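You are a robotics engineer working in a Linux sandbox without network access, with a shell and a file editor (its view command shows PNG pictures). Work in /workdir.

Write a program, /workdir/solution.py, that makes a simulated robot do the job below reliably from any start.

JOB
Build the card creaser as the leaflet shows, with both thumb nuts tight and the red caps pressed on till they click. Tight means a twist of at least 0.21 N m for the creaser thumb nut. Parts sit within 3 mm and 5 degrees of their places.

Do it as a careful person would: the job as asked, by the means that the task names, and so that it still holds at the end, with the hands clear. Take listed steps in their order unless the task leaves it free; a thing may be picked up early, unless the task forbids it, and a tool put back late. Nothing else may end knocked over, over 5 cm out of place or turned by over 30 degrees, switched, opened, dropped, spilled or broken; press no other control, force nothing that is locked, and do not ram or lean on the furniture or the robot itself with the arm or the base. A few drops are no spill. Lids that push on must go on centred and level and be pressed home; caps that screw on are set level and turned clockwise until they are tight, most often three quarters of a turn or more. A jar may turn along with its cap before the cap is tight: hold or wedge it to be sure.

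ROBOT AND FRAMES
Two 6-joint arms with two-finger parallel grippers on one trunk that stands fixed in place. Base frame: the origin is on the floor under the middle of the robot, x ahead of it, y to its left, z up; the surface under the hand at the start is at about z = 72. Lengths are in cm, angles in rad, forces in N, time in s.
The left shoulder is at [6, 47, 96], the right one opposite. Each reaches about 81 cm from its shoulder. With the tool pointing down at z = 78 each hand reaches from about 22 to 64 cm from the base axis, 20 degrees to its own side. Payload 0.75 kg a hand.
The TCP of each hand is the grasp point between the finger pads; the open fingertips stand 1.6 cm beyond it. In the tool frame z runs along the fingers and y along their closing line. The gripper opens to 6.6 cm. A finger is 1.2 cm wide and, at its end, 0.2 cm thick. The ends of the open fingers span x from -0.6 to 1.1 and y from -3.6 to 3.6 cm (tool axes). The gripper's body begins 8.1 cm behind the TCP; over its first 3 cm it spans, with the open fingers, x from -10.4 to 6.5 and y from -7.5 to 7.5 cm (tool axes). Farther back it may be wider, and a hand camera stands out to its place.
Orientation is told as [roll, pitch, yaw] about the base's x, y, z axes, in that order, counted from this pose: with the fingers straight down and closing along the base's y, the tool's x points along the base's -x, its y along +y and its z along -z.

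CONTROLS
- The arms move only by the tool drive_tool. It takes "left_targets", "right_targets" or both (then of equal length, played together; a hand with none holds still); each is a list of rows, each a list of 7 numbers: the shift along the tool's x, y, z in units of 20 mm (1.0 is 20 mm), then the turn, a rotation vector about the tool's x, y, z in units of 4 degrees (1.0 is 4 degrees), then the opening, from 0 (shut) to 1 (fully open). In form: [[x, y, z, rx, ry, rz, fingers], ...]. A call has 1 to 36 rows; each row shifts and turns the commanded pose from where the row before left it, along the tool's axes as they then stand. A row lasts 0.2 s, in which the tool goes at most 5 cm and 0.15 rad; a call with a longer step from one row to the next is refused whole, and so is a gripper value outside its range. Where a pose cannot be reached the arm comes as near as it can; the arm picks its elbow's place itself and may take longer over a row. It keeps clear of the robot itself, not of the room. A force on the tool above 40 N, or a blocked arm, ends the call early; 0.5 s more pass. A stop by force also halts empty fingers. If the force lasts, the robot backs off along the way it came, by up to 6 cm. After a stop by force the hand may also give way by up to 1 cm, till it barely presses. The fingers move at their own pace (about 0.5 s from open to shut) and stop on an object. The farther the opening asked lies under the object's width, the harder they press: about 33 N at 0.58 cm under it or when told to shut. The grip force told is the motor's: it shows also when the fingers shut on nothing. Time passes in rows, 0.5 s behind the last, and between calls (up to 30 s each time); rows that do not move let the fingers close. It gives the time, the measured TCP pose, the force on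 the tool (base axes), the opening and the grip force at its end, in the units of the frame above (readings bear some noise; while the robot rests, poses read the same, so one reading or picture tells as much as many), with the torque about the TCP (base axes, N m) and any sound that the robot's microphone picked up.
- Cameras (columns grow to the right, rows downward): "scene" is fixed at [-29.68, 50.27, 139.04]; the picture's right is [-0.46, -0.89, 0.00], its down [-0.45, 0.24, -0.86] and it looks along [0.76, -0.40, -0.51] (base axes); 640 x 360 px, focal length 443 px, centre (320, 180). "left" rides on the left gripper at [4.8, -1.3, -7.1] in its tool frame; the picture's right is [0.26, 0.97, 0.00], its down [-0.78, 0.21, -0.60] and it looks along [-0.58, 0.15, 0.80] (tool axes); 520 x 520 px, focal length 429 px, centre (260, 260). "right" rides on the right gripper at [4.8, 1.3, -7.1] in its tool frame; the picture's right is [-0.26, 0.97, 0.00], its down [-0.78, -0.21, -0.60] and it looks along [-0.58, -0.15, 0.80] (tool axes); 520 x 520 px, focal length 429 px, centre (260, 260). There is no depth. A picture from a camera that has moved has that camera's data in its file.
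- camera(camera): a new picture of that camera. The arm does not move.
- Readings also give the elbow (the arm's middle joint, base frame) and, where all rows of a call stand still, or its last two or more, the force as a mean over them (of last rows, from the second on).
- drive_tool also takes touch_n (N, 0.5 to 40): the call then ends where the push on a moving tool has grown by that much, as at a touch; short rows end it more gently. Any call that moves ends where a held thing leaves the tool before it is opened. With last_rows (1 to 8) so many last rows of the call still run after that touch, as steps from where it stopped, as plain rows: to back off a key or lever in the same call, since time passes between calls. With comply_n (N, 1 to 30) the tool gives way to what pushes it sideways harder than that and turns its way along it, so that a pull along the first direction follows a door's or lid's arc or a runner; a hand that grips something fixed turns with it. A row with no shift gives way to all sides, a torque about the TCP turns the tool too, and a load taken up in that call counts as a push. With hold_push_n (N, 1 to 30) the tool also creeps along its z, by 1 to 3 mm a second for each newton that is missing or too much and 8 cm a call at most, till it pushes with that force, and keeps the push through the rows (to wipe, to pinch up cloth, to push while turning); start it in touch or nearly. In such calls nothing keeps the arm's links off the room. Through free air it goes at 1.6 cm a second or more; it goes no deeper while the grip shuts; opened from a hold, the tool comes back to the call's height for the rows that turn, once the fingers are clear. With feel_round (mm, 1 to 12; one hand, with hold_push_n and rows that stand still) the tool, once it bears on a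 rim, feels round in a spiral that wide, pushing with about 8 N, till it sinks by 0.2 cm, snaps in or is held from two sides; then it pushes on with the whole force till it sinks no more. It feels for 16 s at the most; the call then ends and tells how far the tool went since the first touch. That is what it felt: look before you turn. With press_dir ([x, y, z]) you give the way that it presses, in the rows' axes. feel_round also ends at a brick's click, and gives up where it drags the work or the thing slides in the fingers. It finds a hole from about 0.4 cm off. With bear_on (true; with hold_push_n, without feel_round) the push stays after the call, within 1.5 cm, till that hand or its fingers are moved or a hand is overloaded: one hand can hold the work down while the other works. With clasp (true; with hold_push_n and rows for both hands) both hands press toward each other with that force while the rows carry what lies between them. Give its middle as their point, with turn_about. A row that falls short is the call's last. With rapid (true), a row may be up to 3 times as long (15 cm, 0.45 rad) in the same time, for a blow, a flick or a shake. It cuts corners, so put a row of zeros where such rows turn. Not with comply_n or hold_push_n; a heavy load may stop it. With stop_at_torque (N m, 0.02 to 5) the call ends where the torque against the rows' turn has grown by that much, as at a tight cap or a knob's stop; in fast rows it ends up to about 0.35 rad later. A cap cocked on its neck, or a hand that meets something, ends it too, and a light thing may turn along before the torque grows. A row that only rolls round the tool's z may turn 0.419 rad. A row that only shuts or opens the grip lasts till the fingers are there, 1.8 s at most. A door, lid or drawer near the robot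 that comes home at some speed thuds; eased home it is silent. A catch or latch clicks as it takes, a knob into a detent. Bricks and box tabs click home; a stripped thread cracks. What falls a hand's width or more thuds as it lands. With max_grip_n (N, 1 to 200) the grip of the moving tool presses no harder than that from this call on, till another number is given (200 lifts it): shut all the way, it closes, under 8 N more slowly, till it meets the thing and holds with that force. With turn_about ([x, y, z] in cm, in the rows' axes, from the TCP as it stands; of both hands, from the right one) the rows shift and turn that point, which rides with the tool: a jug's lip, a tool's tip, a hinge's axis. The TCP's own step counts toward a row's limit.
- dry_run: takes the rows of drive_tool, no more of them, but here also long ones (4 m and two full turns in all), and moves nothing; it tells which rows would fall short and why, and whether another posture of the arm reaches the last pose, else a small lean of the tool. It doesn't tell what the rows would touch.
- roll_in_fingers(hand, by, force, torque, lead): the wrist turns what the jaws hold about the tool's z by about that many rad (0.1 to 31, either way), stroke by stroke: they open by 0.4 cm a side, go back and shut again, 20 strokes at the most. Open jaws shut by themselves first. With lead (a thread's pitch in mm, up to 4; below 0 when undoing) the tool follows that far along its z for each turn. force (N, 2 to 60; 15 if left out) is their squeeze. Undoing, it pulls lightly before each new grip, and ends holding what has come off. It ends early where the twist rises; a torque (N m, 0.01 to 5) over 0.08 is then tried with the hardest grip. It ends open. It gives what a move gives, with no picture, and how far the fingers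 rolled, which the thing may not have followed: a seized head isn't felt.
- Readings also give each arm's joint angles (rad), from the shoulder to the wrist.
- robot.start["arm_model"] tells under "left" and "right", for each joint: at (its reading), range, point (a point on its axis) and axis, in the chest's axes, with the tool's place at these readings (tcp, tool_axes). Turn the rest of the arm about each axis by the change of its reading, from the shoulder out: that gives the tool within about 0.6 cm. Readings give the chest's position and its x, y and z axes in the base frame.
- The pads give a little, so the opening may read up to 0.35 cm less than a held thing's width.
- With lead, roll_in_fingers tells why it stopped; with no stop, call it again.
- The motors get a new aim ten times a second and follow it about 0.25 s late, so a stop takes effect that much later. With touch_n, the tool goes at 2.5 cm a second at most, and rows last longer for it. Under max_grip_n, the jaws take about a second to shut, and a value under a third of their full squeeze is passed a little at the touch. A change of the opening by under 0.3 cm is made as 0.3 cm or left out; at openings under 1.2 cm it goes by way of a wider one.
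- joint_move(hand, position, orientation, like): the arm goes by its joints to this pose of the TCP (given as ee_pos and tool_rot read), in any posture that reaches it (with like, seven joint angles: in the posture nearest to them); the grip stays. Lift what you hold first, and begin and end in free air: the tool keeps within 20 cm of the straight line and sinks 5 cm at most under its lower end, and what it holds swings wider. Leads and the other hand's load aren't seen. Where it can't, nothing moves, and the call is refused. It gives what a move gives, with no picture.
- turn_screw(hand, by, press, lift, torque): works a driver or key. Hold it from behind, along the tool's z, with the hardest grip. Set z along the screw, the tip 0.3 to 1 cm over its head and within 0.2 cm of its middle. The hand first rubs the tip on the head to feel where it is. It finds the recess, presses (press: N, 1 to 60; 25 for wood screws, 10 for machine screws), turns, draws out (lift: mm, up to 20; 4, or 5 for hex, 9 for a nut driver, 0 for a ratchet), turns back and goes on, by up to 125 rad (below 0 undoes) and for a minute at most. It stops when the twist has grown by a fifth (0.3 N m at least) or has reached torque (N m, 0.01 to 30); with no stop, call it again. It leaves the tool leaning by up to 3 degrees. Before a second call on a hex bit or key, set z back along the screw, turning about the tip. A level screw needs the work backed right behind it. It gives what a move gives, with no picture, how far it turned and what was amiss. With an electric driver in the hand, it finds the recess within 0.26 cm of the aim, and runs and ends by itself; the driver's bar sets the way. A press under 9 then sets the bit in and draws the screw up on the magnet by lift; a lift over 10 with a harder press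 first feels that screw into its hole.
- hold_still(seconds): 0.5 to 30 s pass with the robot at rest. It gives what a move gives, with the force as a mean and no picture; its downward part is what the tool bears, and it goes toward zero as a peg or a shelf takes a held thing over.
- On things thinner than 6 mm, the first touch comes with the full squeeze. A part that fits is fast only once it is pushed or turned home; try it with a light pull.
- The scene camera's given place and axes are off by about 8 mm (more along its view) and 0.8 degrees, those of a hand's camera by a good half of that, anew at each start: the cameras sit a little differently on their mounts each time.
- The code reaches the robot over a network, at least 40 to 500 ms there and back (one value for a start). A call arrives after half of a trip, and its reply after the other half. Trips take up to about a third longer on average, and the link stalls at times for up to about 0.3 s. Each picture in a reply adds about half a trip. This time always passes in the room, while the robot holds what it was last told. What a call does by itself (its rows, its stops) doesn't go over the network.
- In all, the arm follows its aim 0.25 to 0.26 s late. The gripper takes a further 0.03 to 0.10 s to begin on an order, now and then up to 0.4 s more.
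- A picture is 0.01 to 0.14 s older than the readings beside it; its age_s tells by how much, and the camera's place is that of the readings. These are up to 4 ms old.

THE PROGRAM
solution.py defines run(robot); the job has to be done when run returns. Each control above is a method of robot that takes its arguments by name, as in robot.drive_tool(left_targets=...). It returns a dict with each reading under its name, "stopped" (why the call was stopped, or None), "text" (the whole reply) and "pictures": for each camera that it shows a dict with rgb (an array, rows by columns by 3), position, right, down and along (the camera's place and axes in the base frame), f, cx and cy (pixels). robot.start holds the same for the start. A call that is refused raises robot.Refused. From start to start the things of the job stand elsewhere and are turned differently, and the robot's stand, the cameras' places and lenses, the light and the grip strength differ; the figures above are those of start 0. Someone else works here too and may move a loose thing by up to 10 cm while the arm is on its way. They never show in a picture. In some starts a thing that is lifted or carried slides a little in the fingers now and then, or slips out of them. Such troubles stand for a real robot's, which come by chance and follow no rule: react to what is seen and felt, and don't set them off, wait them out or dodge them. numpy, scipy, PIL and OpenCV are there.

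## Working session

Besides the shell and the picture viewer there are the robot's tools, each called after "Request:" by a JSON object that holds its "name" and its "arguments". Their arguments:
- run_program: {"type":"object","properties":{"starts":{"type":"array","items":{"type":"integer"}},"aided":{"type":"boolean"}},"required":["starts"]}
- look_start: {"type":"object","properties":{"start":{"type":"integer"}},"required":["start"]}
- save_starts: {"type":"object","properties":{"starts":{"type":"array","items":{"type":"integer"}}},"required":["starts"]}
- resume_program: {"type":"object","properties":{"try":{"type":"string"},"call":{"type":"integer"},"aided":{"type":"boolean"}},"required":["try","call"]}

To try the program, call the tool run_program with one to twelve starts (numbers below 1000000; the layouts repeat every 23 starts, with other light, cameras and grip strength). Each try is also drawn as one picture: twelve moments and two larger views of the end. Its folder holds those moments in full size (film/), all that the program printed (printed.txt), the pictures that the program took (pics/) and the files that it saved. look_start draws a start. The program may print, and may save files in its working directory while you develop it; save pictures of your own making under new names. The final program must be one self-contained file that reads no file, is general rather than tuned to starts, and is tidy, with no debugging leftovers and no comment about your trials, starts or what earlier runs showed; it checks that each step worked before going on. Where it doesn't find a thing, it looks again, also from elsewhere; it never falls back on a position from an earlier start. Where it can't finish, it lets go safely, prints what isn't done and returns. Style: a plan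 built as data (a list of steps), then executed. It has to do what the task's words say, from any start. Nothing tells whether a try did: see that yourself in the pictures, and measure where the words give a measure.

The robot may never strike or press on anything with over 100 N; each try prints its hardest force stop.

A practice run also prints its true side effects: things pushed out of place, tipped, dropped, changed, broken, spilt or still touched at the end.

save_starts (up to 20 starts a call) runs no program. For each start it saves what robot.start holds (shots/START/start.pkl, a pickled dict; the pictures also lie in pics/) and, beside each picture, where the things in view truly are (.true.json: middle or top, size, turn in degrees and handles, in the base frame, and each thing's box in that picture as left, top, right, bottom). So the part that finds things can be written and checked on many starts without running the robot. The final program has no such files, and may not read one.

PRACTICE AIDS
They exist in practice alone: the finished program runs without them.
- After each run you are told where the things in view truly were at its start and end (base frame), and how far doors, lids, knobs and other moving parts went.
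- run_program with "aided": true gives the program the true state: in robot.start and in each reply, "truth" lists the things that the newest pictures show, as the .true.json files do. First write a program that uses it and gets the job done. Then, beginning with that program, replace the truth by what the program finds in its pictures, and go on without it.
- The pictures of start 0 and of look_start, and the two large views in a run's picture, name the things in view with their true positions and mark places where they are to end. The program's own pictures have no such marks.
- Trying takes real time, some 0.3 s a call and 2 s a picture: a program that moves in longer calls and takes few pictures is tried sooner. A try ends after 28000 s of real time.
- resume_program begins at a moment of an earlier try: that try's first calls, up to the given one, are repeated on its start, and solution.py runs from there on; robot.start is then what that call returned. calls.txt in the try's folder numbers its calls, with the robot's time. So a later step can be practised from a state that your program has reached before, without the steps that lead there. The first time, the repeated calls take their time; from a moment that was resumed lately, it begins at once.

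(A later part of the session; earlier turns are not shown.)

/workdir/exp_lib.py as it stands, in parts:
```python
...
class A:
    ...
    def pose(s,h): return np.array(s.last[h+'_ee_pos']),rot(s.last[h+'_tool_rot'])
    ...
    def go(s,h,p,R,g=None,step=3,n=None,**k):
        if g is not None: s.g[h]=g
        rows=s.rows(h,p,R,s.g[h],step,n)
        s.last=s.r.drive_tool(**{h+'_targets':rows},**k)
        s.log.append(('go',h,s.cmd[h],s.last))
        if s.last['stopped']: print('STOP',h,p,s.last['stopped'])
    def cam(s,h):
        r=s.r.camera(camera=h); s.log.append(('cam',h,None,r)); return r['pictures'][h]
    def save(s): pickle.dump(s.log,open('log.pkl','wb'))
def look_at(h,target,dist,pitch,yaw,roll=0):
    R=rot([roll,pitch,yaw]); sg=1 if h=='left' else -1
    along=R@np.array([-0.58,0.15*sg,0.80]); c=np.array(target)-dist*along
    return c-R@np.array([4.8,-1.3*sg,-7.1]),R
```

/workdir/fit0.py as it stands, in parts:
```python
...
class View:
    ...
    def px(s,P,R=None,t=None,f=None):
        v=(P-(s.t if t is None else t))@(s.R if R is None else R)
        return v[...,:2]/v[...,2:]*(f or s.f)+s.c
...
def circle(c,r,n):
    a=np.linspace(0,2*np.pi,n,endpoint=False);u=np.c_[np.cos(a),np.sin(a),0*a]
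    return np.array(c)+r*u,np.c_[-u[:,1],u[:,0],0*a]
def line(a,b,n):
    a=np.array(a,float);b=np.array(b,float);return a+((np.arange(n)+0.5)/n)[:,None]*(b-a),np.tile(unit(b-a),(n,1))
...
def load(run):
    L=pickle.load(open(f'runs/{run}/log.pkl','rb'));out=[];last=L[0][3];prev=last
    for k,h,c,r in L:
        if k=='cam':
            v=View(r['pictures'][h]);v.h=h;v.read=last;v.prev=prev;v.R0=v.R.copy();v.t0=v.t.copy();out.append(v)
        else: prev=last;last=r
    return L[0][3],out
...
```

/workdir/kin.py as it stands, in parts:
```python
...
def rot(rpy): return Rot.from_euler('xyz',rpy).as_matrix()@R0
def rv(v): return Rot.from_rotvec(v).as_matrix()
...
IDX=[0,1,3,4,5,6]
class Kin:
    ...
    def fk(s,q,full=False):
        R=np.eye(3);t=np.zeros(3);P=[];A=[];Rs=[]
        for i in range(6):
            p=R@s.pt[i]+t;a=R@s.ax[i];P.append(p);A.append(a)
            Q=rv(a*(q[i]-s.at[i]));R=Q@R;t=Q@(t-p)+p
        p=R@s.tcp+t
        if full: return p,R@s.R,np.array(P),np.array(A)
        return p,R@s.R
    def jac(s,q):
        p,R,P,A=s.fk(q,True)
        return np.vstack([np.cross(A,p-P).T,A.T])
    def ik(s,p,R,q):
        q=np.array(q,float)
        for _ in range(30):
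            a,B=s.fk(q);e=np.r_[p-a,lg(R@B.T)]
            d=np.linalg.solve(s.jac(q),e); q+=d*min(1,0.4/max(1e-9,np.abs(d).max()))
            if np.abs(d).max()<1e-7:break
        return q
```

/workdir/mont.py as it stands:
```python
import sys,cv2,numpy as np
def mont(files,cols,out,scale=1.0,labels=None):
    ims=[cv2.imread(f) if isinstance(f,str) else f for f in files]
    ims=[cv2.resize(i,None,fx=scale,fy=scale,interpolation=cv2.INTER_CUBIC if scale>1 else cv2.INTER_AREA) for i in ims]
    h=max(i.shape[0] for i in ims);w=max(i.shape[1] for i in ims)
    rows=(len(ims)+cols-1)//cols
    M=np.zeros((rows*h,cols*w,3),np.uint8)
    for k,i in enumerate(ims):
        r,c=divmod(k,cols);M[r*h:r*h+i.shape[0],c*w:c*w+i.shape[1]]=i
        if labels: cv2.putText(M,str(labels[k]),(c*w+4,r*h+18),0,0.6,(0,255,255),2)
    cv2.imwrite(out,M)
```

```bash
cd /workdir
(cat exp_lib.py; grep -v '^import\|^from' kin.py) > solution.py; cat >> solution.py <<'E'
def run(robot):
    a=A(robot); out={}
    t=[x for x in robot.start['truth'] if x['name']=='steel axle'][0]['centre']
    B=np.array([t[0]-10.2,t[1]+18.4,74.8])
    for h,o,sg in (('right','left',-1),('left','right',1)):
        K=Kin(robot.start,h)
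        def q(): return K.ik(*a.pose(h),np.array(a.last[h+'_joint angles'])[IDX])
        a.go(o,[35,-40*sg,108],rot([0,0,0]))
        for name,p in (('A',B+[0,2*sg,15]),('B',[36,28*sg,88])):
            a.go(h,p,rot([0,0,-0.4*sg]));S=[]
            for i in range(5):
                S.append((a.last['clock'],q()));a.last=robot.hold_still(seconds=0.5)
            out[h,name,'settle']=S
            q0=K.ik(*a.cmd[h],q());S=[]
            for d in list(range(0,30,5))+list(range(30,-30,-4))+list(range(-30,31,4)):
                qc=q0+d*0.001*np.array([1,1,-1,1,1,1]);a.go(h,*K.fk(qc));S.append((qc,q(),a.last[h+'_contact_force'],a.last[h+'_torque']))
            out[h,name,'sweep']=S
        a.go(h,B+[-3,18*sg,10],rot([0,0.5,0]))
        for g in (1,0.75,0.5,0.3,0.15,0):
            a.go(h,*a.cmd[h],g=g,n=4);a.cam(h)
        a.go(h,B+[-3,18*sg,25],rot([0,0,0]),g=1)
    pickle.dump(out,open('out.pkl','wb'));a.save()
E
```

```text
(no output)
```

Request:
{"name": "run_program", "arguments": {"starts": [3,5], "aided": true}}

```text
start 3: the program ran to its end; ended at 233 s after 202 calls; force stops 0; side effects: none; picture: runs/006_start3/film.png
truly, at the start (base frame, cm): steel axle middle [56.0, -16.5, 79.0], turned -90.0 degrees; steel axle middle [56.0, -22.5, 79.0], turned -90.0 degrees; creasing wheel middle [34.1, 39.3, 73.9], turned -83.0 degrees; spacer ring middle [35.1, 12.1, 73.9], turned 146.0 degrees; creasing wheel middle [61.5, 16.9, 73.9], turned -157.0 degrees; spacer ring middle [49.2, 39.6, 73.9], turned 1.0 degrees; creasing wheel middle [62.1, 32.2, 73.9], turned 31.0 degrees; spacer ring middle [36.1, 26.7, 73.9], turned -57.0 degrees; creasing wheel middle [42.1, 37.4, 73.9], turned -172.0 degrees; spacer ring middle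 [39.0, 19.7, 73.9], turned -151.0 degrees; creasing wheel middle [47.4, 26.5, 73.9], turned -113.0 degrees; spacer ring middle [32.7, 3.5, 73.9], turned 55.0 degrees; post sleeve middle [43.0, -13.1, 76.8], turned 21.0 degrees; post sleeve middle [61.3, -10.4, 76.8], turned 97.0 degrees; bridge plate middle [61.4, 4.4, 73.7], turned 13.0 degrees; feed guide middle [56.0, -29.0, 77.8], turned -90.0 degrees
truly, at the end (base frame, cm): steel axle middle [56.0, -16.5, 79.0], turned -90.0 degrees; steel axle middle [56.0, -22.5, 79.0], turned -90.0 degrees; creasing wheel middle [34.1, 39.3, 73.9], turned -83.0 degrees; spacer ring middle [35.1, 12.1, 73.9], turned 146.0 degrees; creasing wheel middle [61.5, 16.9, 73.9], turned -157.0 degrees; spacer ring middle [49.2, 39.6, 73.9], turned 1.0 degrees; creasing wheel middle [62.1, 32.2, 73.9], turned 31.0 degrees; spacer ring middle [36.1, 26.7, 73.9], turned -57.0 degrees; creasing wheel middle [42.1, 37.4, 73.9], turned -172.0 degrees; spacer ring middle [39.0, 19.7, 73.9], turned -151.0 degrees; creasing wheel middle [47.4, 26.5, 73.9], turned -113.0 degrees; spacer ring middle [32.7, 3.5, 73.9], turned 55.0 degrees; post sleeve middle [43.0, -13.1, 76.8], turned 21.0 degrees; post sleeve middle [61.3, -10.4, 76.8], turned 97.0 degrees; bridge plate middle [61.4, 4.4, 73.7], turned 13.0 degrees; feed guide middle [56.0, -29.0, 77.8], turned -90.0 degrees

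start 5: the program ran to its end; ended at 186 s after 202 calls; force stops 0; side effects: none; picture: runs/006_start5/film.png
truly, at the start (base frame, cm): steel axle middle [61.0, -11.5, 79.0], turned -90.0 degrees; steel axle middle [61.0, -17.5, 79.0], turned -90.0 degrees; creasing wheel middle [39.1, 19.8, 73.9], turned -179.0 degrees; spacer ring middle [36.6, 39.9, 73.4], turned -160.0 degrees; creasing wheel middle [65.9, 24.1, 73.9], turned 176.0 degrees; spacer ring middle [52.4, 21.3, 73.9], turned -23.0 degrees; creasing wheel middle [39.0, 11.8, 73.9], turned 78.0 degrees; spacer ring middle [67.1, 9.0, 73.9], turned -43.0 degrees; creasing wheel middle [38.4, 29.6, 73.9], turned -98.0 degrees; spacer ring middle [52.8, 33.8, 73.9], turned -54.0 degrees; creasing wheel middle [45.2, 37.6, 73.9], turned 44.0 degrees; spacer ring middle [45.1, 22.9, 73.9], turned 177.0 degrees; post sleeve middle [47.7, -7.9, 76.8], turned 151.0 degrees; post sleeve middle [41.3, -29.5, 76.8], turned 46.0 degrees; bridge plate middle [61.5, 6.0, 73.7], turned -90.0 degrees; feed guide middle [61.0, -24.0, 77.8], turned -90.0 degrees
truly, at the end (base frame, cm): steel axle middle [61.0, -11.5, 79.0], turned -90.0 degrees; steel axle middle [61.0, -17.5, 79.0], turned -90.0 degrees; creasing wheel middle [39.1, 19.8, 73.9], turned -179.0 degrees; spacer ring middle [36.6, 39.9, 73.4], turned -160.0 degrees; creasing wheel middle [65.9, 24.1, 73.9], turned 176.0 degrees; spacer ring middle [52.4, 21.3, 73.9], turned -23.0 degrees; creasing wheel middle [39.0, 11.8, 73.9], turned 78.0 degrees; spacer ring middle [67.1, 9.0, 73.9], turned -43.0 degrees; creasing wheel middle [38.4, 29.6, 73.9], turned -98.0 degrees; spacer ring middle [52.8, 33.8, 73.9],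 turned -54.0 degrees; creasing wheel middle [45.2, 37.6, 73.9], turned 44.0 degrees; spacer ring middle [45.1, 22.9, 73.9], turned 177.0 degrees; post sleeve middle [47.7, -7.9, 76.8], turned 151.0 degrees; post sleeve middle [41.3, -29.5, 76.8], turned 46.0 degrees; bridge plate middle [61.5, 6.0, 73.7], turned -90.0 degrees; feed guide middle [61.0, -24.0, 77.8], turned -90.0 degrees
```

```bash
cd /workdir; ls runs; python3 -c "import matplotlib" ; cat > plot.py <<'E'
import numpy as np,cv2
def plot(series,w=260,h=200,title=''):
    im=np.full((h,w,3),255,np.uint8);X=np.concatenate([s[0] for s in series]);Y=np.concatenate([s[1] for s in series])
    x0,x1,y0,y1=X.min(),X.max()+1e-9,Y.min(),Y.max()+1e-9;cols=[(255,0,0),(0,0,255),(0,150,0),(0,150,200),(200,0,200),(0,0,0)]
    for k,(x,y) in enumerate(series):
        p=np.c_[10+(np.array(x)-x0)/(x1-x0)*(w-20),h-10-(np.array(y)-y0)/(y1-y0)*(h-35)].astype(np.int32)
        cv2.polylines(im,[p],False,cols[k%6],1,cv2.LINE_AA)
        for u in p: cv2.circle(im,tuple(map(int,u)),2,cols[k%6],-1)
    cv2.putText(im,f'{title} y[{y0:.3g},{y1:.3g}]',(3,14),0,0.45,(0,0,0),1);return im
E
python3 - <<'E'
import pickle,glob,numpy as np
from plot import *
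from mont import mont
np.set_printoptions(precision=1,suppress=True,linewidth=200)
ims=[]
for run in sorted(glob.glob('runs/006*')):
    o=pickle.load(open(run+'/out.pkl','rb'))
    for h in ('right','left'):
        for n in 'AB':
            S=o[h,n,'settle'];print(run,h,n,[np.round(np.abs(s[1]-S[-1][1]).max()*1000,1) for s in S])
        for j in range(6):
            ser=[]
            for n in 'AB':
                S=o[h,n,'sweep'];qc=np.array([s[0] for s in S]);q=np.array([s[1] for s in S]);ser.append(((qc-qc[0])[:,j]*1000,(qc-q)[:,j]*1000))
            ims.append(plot(ser,title=f'{h} j{j}'))
mont(ims,6,'v/a.png')
E
```

```text
002_start1
004_start0
005_start0
005_start3
005_start5
006_start3
006_start5
runs/006_start3 right A [np.float64(39.8), np.float64(23.7), np.float64(13.8), np.float64(5.6), np.float64(0.0)]
runs/006_start3 right B [np.float64(4.6), np.float64(1.5), np.float64(1.1), np.float64(0.6), np.float64(0.0)]
runs/006_start3 left A [np.float64(26.3), np.float64(8.4), np.float64(5.4), np.float64(18.1), np.float64(0.0)]
runs/006_start3 left B [np.float64(3.0), np.float64(3.3), np.float64(1.4), np.float64(1.1), np.float64(0.0)]
runs/006_start5 right A [np.float64(44.6), np.float64(82.9), np.float64(34.7), np.float64(7.8), np.float64(0.0)]
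runs/006_start5 right B [np.float64(7.9), np.float64(5.0), np.float64(4.7), np.float64(0.6), np.float64(0.0)]
runs/006_start5 left A [np.float64(34.1), np.float64(1.3), np.float64(0.0), np.float64(0.0), np.float64(0.0)]
runs/006_start5 left B [np.float64(5.5), np.float64(1.5), np.float64(1.1), np.float64(0.6), np.float64(0.0)]Traceback (most recent call last):
  File "<string>", line 1, in <module>
    import matplotlib
ModuleNotFoundError: No module named 'matplotlib'
```

View /workdir/v/a.png

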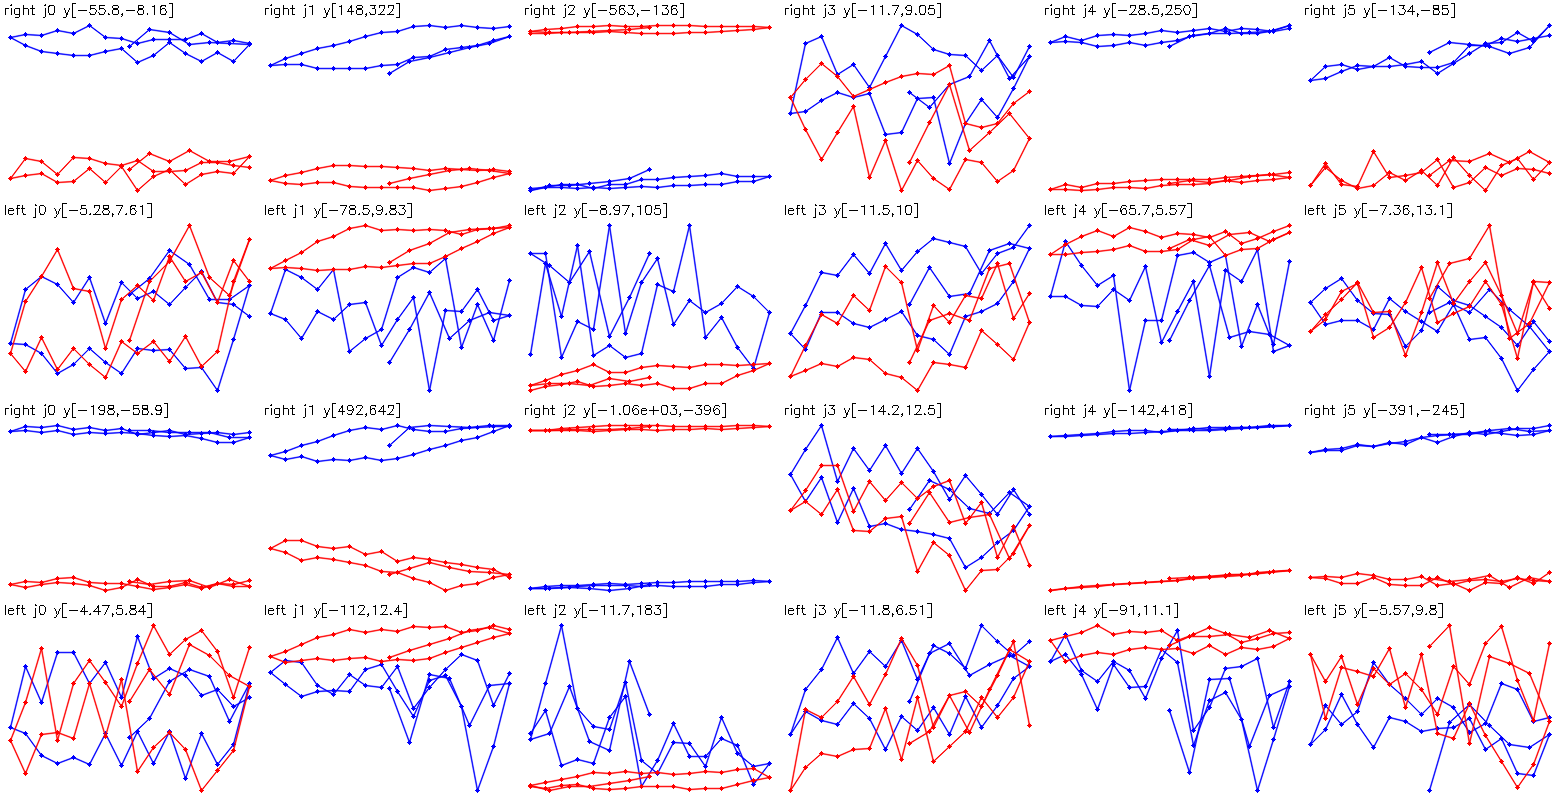

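```bash
cd /workdir; python3 - <<'E'
import pickle,glob,numpy as np
from kin import *
np.set_printoptions(precision=1,suppress=True,linewidth=200)
o=pickle.load(open('runs/006_start5/out.pkl','rb'))
L=pickle.load(open('runs/006_start5/log.pkl','rb'));K=Kin(L[0][3],'left')
S=o['left','B','sweep'];print(S[0][0].round(2).tolist())
for s in S[:26]: 
    J=K.jac(s[1]);J[:3]/=100
    print(((s[0]-S[0][0])*1000)[0].round(),(s[1]-S[0][0])*1000,(s[0]-s[1])*1000,(K.fk(s[1])[0]-K.fk(s[0])[0])*10,s[2],s[3])
print([x[3]['text'][:0]+str(x[3].get('stopped'))+str([k for k in x[3] if k not in L[0][3]]) for x in L[1:4]])
print(L[2][3]['text'][:900])
print(o['left','A','sweep'][0][0].round(2).tolist())
print(np.array([s[1] for s in o['left','B','settle']])*1000)
E
```

```text
[0.56, 0.16, 2.0, 0.0, 0.98, 0.16]
0.0 [-1.1 12.1 -4.5  6.7  1.6 -7.8] [  1.1 -12.1   4.5  -6.7  -1.6   7.8] [-0.1 -0.8 -3.2] [3.7, -1.9, -0.6] [0.03, 0.09, 0.03]
5.0 [ 1.9 11.7 -4.2 10.3  1.2 -4.8] [ 3.1 -6.7 -0.8 -5.3  3.8  9.8] [ 0.   0.2 -2.6] [1.6, -1.2, -1.7] [0.07, 0.0, -0.02]
10.0 [ 8.5 12.3 -5.9 11.3  6.1 11.3] [ 1.5 -2.3 -4.1 -1.3  3.9 -1.3] [-0.6  0.8 -1.8] [-0.5, -0.2, -1.4] [-0.13, -0.12, -0.01]
15.0 [10.4 12.7 -7.2 20.4  9.7  8.2] [ 4.6  2.3 -7.8 -5.4  5.3  6.8] [-0.9  1.5 -1.1] [-2.5, 1.5, -1.4] [-0.03, -0.16, 0.0]
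20.0 [ 16.   11.7 -12.1  20.7  16.5  13.8] [ 4.   8.3 -7.9 -0.7  3.5  6.2] [-0.5  1.9  1. ] [-3.0, 2.2, -0.1] [-0.02, -0.09, -0.02]
25.0 [ 22.3  14.2 -13.3  21.2  17.1  19.8] [  2.7  10.8 -11.7   3.8   7.9   5.2] [-0.6  2.3  0.9] [-3.4, 1.7, 1.5] [0.01, -0.02, 0.0]
30.0 [ 28.   23.7 -23.1  27.5  27.4  29.2] [ 2.   6.3 -6.9  2.5  2.6  0.8] [-0.6  1.8  0.6] [-3.8, 2.2, 0.0] [-0.05, -0.18, -0.01]
26.0 [ 28.   23.3 -23.4  27.5  28.   29.2] [-2.   2.7 -2.6 -1.5 -2.  -3.2] [-1.5 -0.2  0.3] [-2.4, 1.9, -0.9] [-0.07, -0.1, 0.0]
22.0 [ 25.2  22.6 -22.4  25.8  26.1  27.3] [-3.2 -0.6  0.4 -3.8 -4.1 -5.3] [-1.6 -1.1 -0.1] [-1.4, 0.4, 1.3] [-0.04, 0.02, 0.05]
18.0 [ 22.5  22.3 -22.2  19.6  21.1  20.9] [-4.5 -4.3  4.2 -1.6 -3.1 -2.9] [-0.6 -1.8 -0.5] [0.8, -0.3, -0.2] [0.07, 0.12, 0.04]
14.0 [ 15.9  22.7 -22.7  19.4  21.4  14.5] [-1.9 -8.7  8.7 -5.4 -7.4 -0.5] [-0.1 -1.9 -0.9] [0.3, -1.6, -0.3] [-0.02, 0.05, 0.02]
10.0 [ 10.9  22.7 -17.7  17.   11.7   7.5] [ -0.9 -12.7   7.7  -7.   -1.7   2.5] [ 0.4 -2.  -2.6] [3.5, -2.4, -0.6] [0.02, 0.08, 0.06]
6.0 [  7.8  20.7 -15.9  14.6  12.3   6.8] [ -1.8 -14.7   9.9  -8.6  -6.3  -0.8] [-0.2 -2.4 -2.8] [5.2, -2.9, -1.5] [0.04, 0.09, 0.01]
2.0 [ 5.3 15.8 -9.4  3.6  5.2  2.3] [ -3.3 -13.8   7.4  -1.6  -3.2  -0.3] [ 0.  -1.7 -3.1] [3.0, -2.7, -1.7] [0.1, 0.11, 0.06]
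-2.0 [-4.4 13.  -6.5  6.5  1.8 -9. ] [  2.4 -15.    8.5  -8.5  -3.8   7. ] [ 0.7 -1.1 -3.2] [4.1, -2.9, -1.7] [0.09, 0.12, -0.04]
-6.0 [-4.9  5.8 -0.2 -3.2 -3.1 -8.1] [ -1.1 -11.8   6.2  -2.8  -2.9   2.1] [ 0.2 -1.1 -2.6] [3.8, -2.6, -0.7] [0.12, 0.11, -0.01]
-10.0 [-12.2   2.6   2.   -2.8  -6.2 -17.7] [  2.2 -12.6   8.   -7.2  -3.8   7.7] [ 0.8 -1.  -2.5] [4.6, -2.8, 0.0] [0.06, 0.1, -0.01]
-14.0 [-12.7   0.5   3.3  -6.7  -7.1 -19. ] [ -1.3 -14.5  10.7  -7.3  -6.9   5. ] [ 0.3 -2.1 -2.5] [3.9, -1.7, -1.1] [-0.02, 0.07, 0.05]
-18.0 [-17.1  -5.3   9.6  -9.9 -12.3 -23.5] [ -0.9 -12.7   8.4  -8.1  -5.7   5.5] [-0.1 -1.9 -2.4] [4.1, -1.9, -0.9] [0.08, 0.15, 0.02]
-22.0 [-21.   -7.7   9.  -14.3 -13.9 -27.9] [ -1.  -14.3  13.   -7.7  -8.1   5.9] [ 0.9 -2.4 -1.8] [3.9, -2.9, -1.1] [-0.01, 0.09, 0.02]
-26.0 [-22.6 -10.1  12.5 -16.7 -14.7 -27.1] [ -3.4 -15.9  13.5  -9.3 -11.3   1.1] [-0.2 -3.1 -2.3] [4.4, -3.3, 0.3] [0.02, 0.12, 0.02]
-30.0 [-28.6 -18.4  27.5 -18.2 -31.5 -37.1] [ -1.4 -11.6   2.5 -11.8   1.5   7.1] [-1.  -2.2 -3.5] [3.0, -2.2, -1.7] [-0.08, -0.03, 0.05]
-26.0 [-27.  -18.5  26.9 -23.1 -30.2 -30.5] [ 1.  -7.5 -0.9 -2.9  4.2  4.5] [-0.2 -0.1 -2.9] [1.9, -0.1, -1.0] [-0.02, 0.02, -0.01]
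-22.0 [-26.4 -19.9  27.2 -18.2 -28.6 -28.8] [ 4.4 -2.1 -5.2 -3.8  6.6  6.8] [-0.2  1.2 -2. ] [2.3, -0.9, -0.5] [0.02, -0.05, -0.03]
-18.0 [-16.6 -20.8  28.5 -16.  -29.1 -20.3] [ -1.4   2.8 -10.5  -2.   11.1   2.3] [-1.7  0.  -1.6] [-1.6, 0.8, -0.4] [-0.1, -0.08, -0.01]
-14.0 [-16.2 -19.2  23.7 -14.8 -18.9 -19.7] [ 2.2  5.2 -9.7  0.8  4.9  5.7] [-1.4  1.9 -0.6] [-2.5, 2.5, -1.6] [-0.06, -0.13, -0.03]
['None["left joints allow a turn about the tool\'s z of"]', 'None[\'right hand out of reach, approached as far as the arm can\', "right joints allow a turn about the tool\'s z of"]', 'None["right joints allow a turn about the tool\'s z of"]']
clock: 3.7
left_ee_pos: [35.23, 39.98, 107.93]
left_tool_rot: [-0.009, 0.005, 0.002]
left_contact_force: [4.2, -1.6, 1.2]
left_torque: [0.02, -0.18, 0.0]
left_finger_gap: 6.61
left_finger_force: 0.0
left_joint angles: [0.229, -0.19, 0.0, 1.717, 0.01, 1.62, 0.23]
left_elbow: [6.19, 47.01, 126.59]
right_ee_pos: [42.3, -2.4, 93.46]
right_tool_rot: [-0.016, 0.02, 0.204]
right_contact_force: [0.1, -0.9, -0.4]
right_torque: [-0.05, 0.13, -0.02]
right_finger_gap: 6.61
right_finger_force: 0.0
right_joint angles: [0.888, 1.051, 0.0, 0.26, 0.0, 1.855, 0.682]
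right_elbow: [24.3, -24.5, 105.7]
right hand out of reach, approached as far as the arm can: row 5 (row 5: the arm is stretched; short by 1.0 cm and 0.017 rad)
right joints allow a turn about the tool's z of: [2.269, -3.665]
chest position: [0.01, 0.0, 96.01]
chest axes: [[1.0, 0.0, 0.0], [0.0, 1.0, 0.0], [0.0, 0.0, 1.0]]
[0.7, 1.07, 0.35, 0.0, 1.72, 0.3]
[[ 563.7  174.6 1993.5   10.5  984.1  156. ]
 [ 563.4  172.1 1997.5    7.9  981.9  155.1]
 [ 563.8  171.8 1997.9    6.7  982.   156.2]
 [ 563.8  171.4 1998.4    6.7  981.8  156.1]
 [ 563.7  171.  1999.     6.7  981.6  156.1]]
```

```bash
cd /workdir
cat exp_lib.py > solution.py; cat >> solution.py <<'E'
def run(robot):
    a=A(robot)
    a.go('right',[30,-30,104],rot([0,0,0]))
    a.go('left',[36,14,96],rot([0,0,0]),step=2)
    p,R=look_at('right',[36,14,102],34,-0.94,np.pi/2-0.25)
    print(p)
    a.go('right',[30,-22,104],R,step=2)
    a.go('right',p,R,step=2);robot.hold_still(seconds=2)
    for yaw in (0,-0.8,-1.57,-2.3,0.8):
        a.go('left',[36,14,96],rot([0,0,yaw]),n=30);a.last=robot.hold_still(seconds=1);a.log.append(('hold','left',None,a.last));a.cam('right')
    a.go('left',[36,14,96],rot([0,0,0]),n=10,g=0);a.last=robot.hold_still(seconds=1);a.log.append(('hold','left',None,a.last));a.cam('right')
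    a.go('left',[36,14,96],rot([0,0,-1.57]),n=15,g=0);a.last=robot.hold_still(seconds=1);a.log.append(('hold','left',None,a.last));a.cam('right')
    a.go('left',[36,10,102],rot([-1.4,0,0]),n=25,g=1);a.last=robot.hold_still(seconds=1);a.log.append(('hold','left',None,a.last));a.cam('right')
    a.save()
E
```

```text
(no output)
```

Request:
{"name": "run_program", "arguments": {"starts": [0], "aided": true}}

```text
start 0: the program ran to its end; ended at 69 s after 29 calls; force stops 0; side effects: none; picture: runs/007_start0/film.png
truly, at the start (base frame, cm): steel axle middle [56.0, -26.5, 79.0], turned -90.0 degrees; steel axle middle [56.0, -32.5, 79.0], turned -90.0 degrees; creasing wheel middle [38.0, 25.0, 73.9], turned -90.0 degrees; spacer ring middle [31.7, 27.0, 73.4], turned -179.0 degrees; creasing wheel middle [49.0, 9.6, 73.9], turned 179.0 degrees; spacer ring middle [52.6, -5.0, 73.9], turned 104.0 degrees; creasing wheel middle [33.2, -10.4, 73.9], turned 108.0 degrees; spacer ring middle [59.9, 10.1, 73.9], turned 115.0 degrees; creasing wheel middle [49.1, 27.3, 73.9], turned -161.0 degrees; spacer ring middle [40.6, 6.4, 73.9], turned -33.0 degrees; creasing wheel middle [37.8, 17.1, 73.9], turned -151.0 degrees; spacer ring middle [61.3, 20.3, 73.9], turned -137.0 degrees; post sleeve middle [43.3, -26.6, 76.8], turned -52.0 degrees; post sleeve middle [48.0, -37.8, 76.8], turned -103.0 degrees; bridge plate middle [63.3, -13.1, 73.4], turned -85.0 degrees; feed guide middle [56.0, -39.0, 77.8], turned -90.0 degrees
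truly, at the end (base frame, cm): steel axle middle [56.0, -26.5, 79.0], turned -90.0 degrees; steel axle middle [56.0, -32.5, 79.0], turned -90.0 degrees; creasing wheel middle [38.0, 25.0, 73.9], turned -90.0 degrees; spacer ring middle [31.7, 27.0, 73.4], turned -179.0 degrees; creasing wheel middle [49.0, 9.6, 73.9], turned 179.0 degrees; spacer ring middle [52.6, -5.0, 73.9], turned 104.0 degrees; creasing wheel middle [33.2, -10.4, 73.9], turned 108.0 degrees; spacer ring middle [59.9, 10.1, 73.9], turned 115.0 degrees; creasing wheel middle [49.1, 27.3, 73.9], turned -161.0 degrees; spacer ring middle [40.6, 6.4, 73.9], turned -33.0 degrees; creasing wheel middle [37.8, 17.1, 73.9], turned -151.0 degrees; spacer ring middle [61.3, 20.3, 73.9], turned -137.0 degrees; post sleeve middle [43.3, -26.6, 76.8], turned -52.0 degrees; post sleeve middle [48.0, -37.8, 76.8], turned -103.0 degrees; bridge plate middle [63.3, -13.1, 73.4], turned -85.0 degrees; feed guide middle [56.0, -39.0, 77.8], turned -90.0 degrees
[ 26.12522695  -9.31324968 101.80597245]
```

```bash
cd /workdir; python3 -c "
from mont import *
import glob
f=sorted(glob.glob('runs/007_start0/pics/*_right.png'))[1:]
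mont([cv2.rotate(cv2.imread(x),cv2.ROTATE_180) for x in f],4,'v/a.png',0.95)"
```

```text
(no output)
```

View /workdir/v/a.png

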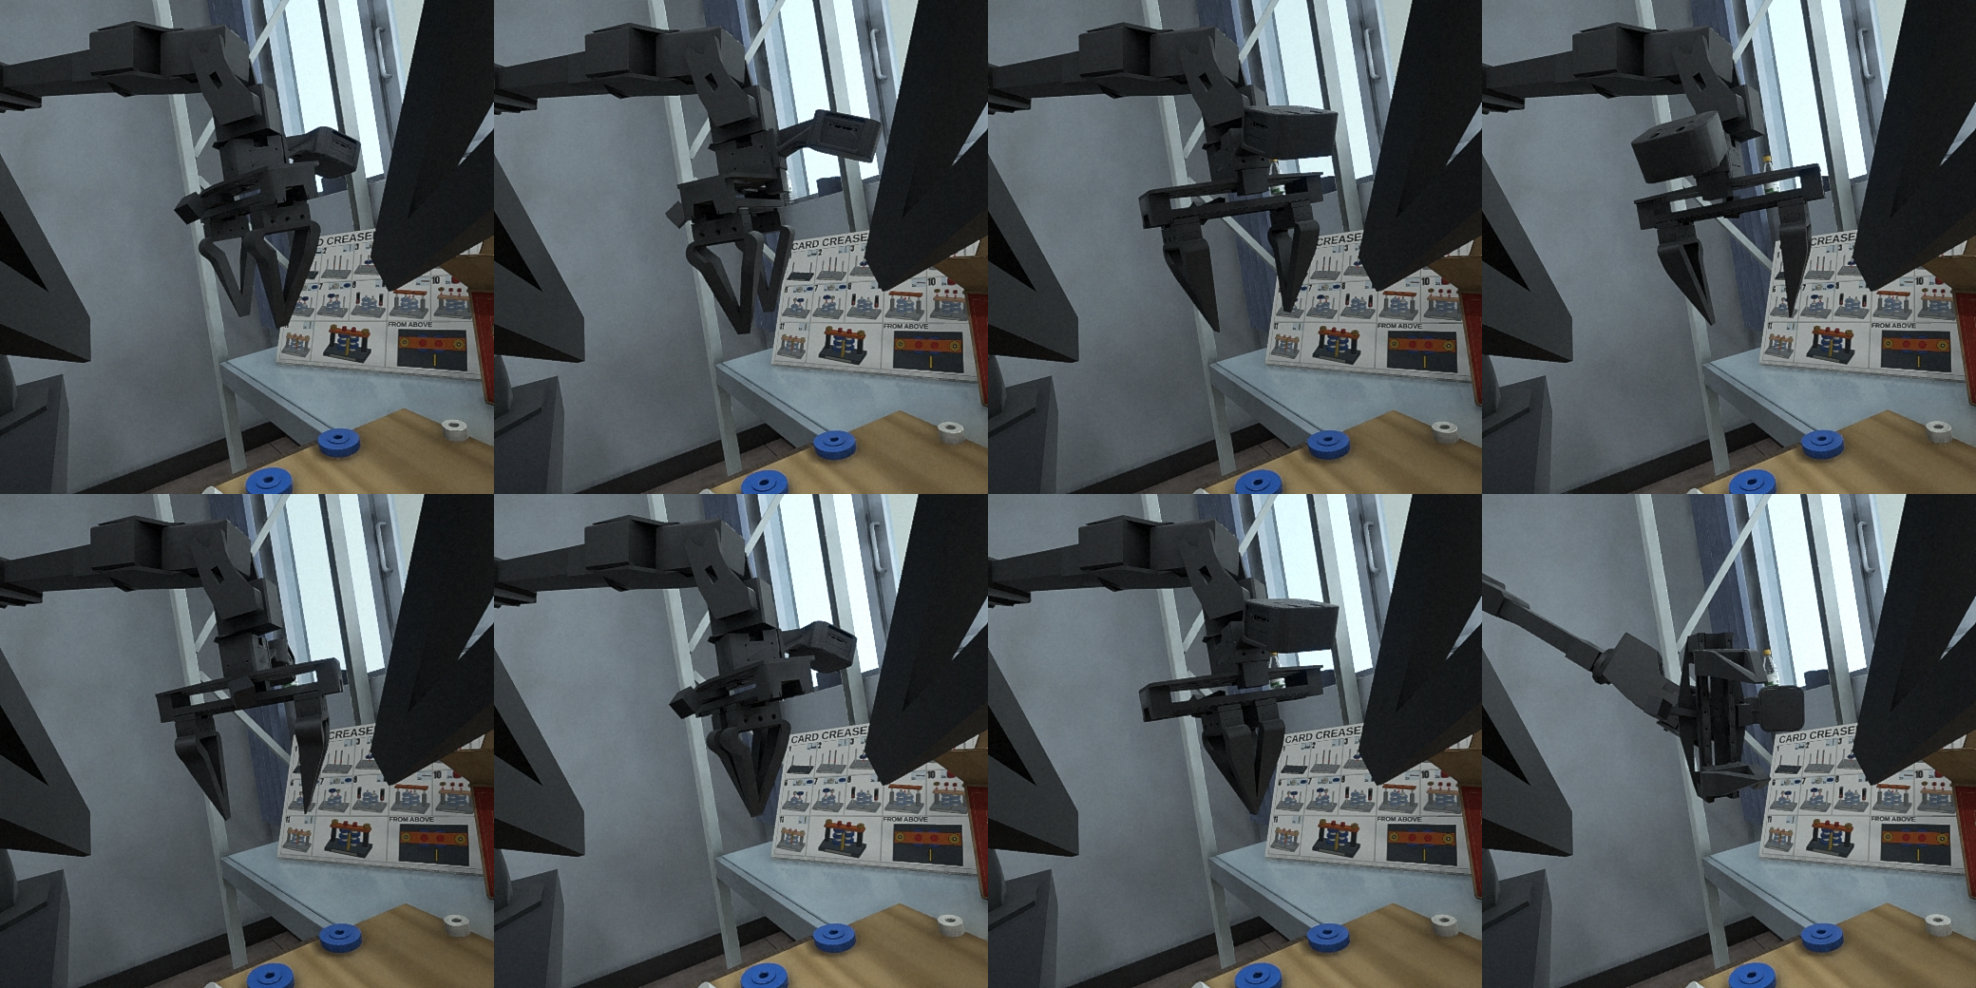

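```bash
cd /workdir; cat > t6.py <<'E'
from fit0 import *
from mont import mont
st,vs=load('007_start0');K={h:Kin(st,h) for h in('left','right')};D=pickle.load(open('D.pkl','rb'))
cal={'right':([1.01,0.43,-0.11,-4.36,-1.06,3.31],[0.39,-0.14,0.06],[-0.21,-0.14,0.86]),'left':([0.2,0.27,0.16,-0.82,0.28,2.42],[0.37,0.04,0.05],[-0.42,-0.13,0.16])}
def tool(h,r):
    q=K[h].ik(np.array(r[h+'_ee_pos']),rot(r[h+'_tool_rot']),np.array(r[h+'_joint angles'])[IDX]);return K[h].fk(q+np.radians(cal[h][0]))
def box(lo,hi):
    c=[np.array([[lo,hi][i][0],[lo,hi][j][1],[lo,hi][k][2]]) for i in(0,1) for j in(0,1) for k in(0,1)];return c
def wire(c): return [(c[i],c[i|b]) for i in range(8) for b in(1,2,4) if not i&b]
ims=[]
for v in [vs[i] for i in(0,1,2,4,6,7)]:
    p,R=tool('right',v.read);_,_,Rm,tm=D['005_start0','right'];v.R=R@rv(np.radians(cal['right'][1]))@Rm;v.t=p+R@(tm+cal['right'][2])
    p,R=tool('left',v.read);p=p+[0.74,-0.53,0];g=v.read['left_finger_gap']/2
    im=cv2.resize((255*(v.rgb[...,::-1]/255.)**0.55).astype(np.uint8),None,fx=2.2,fy=2.2,interpolation=cv2.INTER_CUBIC)
    W=wire(box([-3.1,-7.5,-10.4],[3.1,7.5,-8.1]))+wire(box([-10.4,-2.4,-14.5],[-5,2.4,-9]))+wire(box([4.2,-2.6,-9.2],[6.5,0,-6.7]))+wire(box([-3,-2.5,-17],[3,2.5,-10.4]))
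    for s in(1,-1):
        W+=wire([np.array([[[-2.8,-0.6][k],[2.8,0.6][k]][i],s*(g+[[0.3,0][k],[2.6,0.2][k]][j]),[-5.6,1.6][k]]) for i in(0,1) for j in(0,1) for k in(0,1)])
    for a,b in W:
        u=((v.px(np.array([p+R@a,p+R@b]))+0.5)*2.2).astype(int);cv2.line(im,tuple(u[0]),tuple(u[1]),(0,255,0),1,cv2.LINE_AA)
    ims.append(cv2.rotate(im,cv2.ROTATE_180)[200:830,330:930])
mont(ims,3,'v/a.png')
E
python3 t6.py
```

```text
(no output)
```

View /workdir/v/a.png

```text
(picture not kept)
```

```bash
cd /workdir; python3 -c "
from mont import *
import glob
f=sorted(glob.glob('runs/006_start3/pics/*_left.png'))[1:]
mont([(255*(cv2.imread(x)/255.)**0.5).astype('uint8') for x in f],3,'v/b.png',1)"
```

```text
(no output)
```

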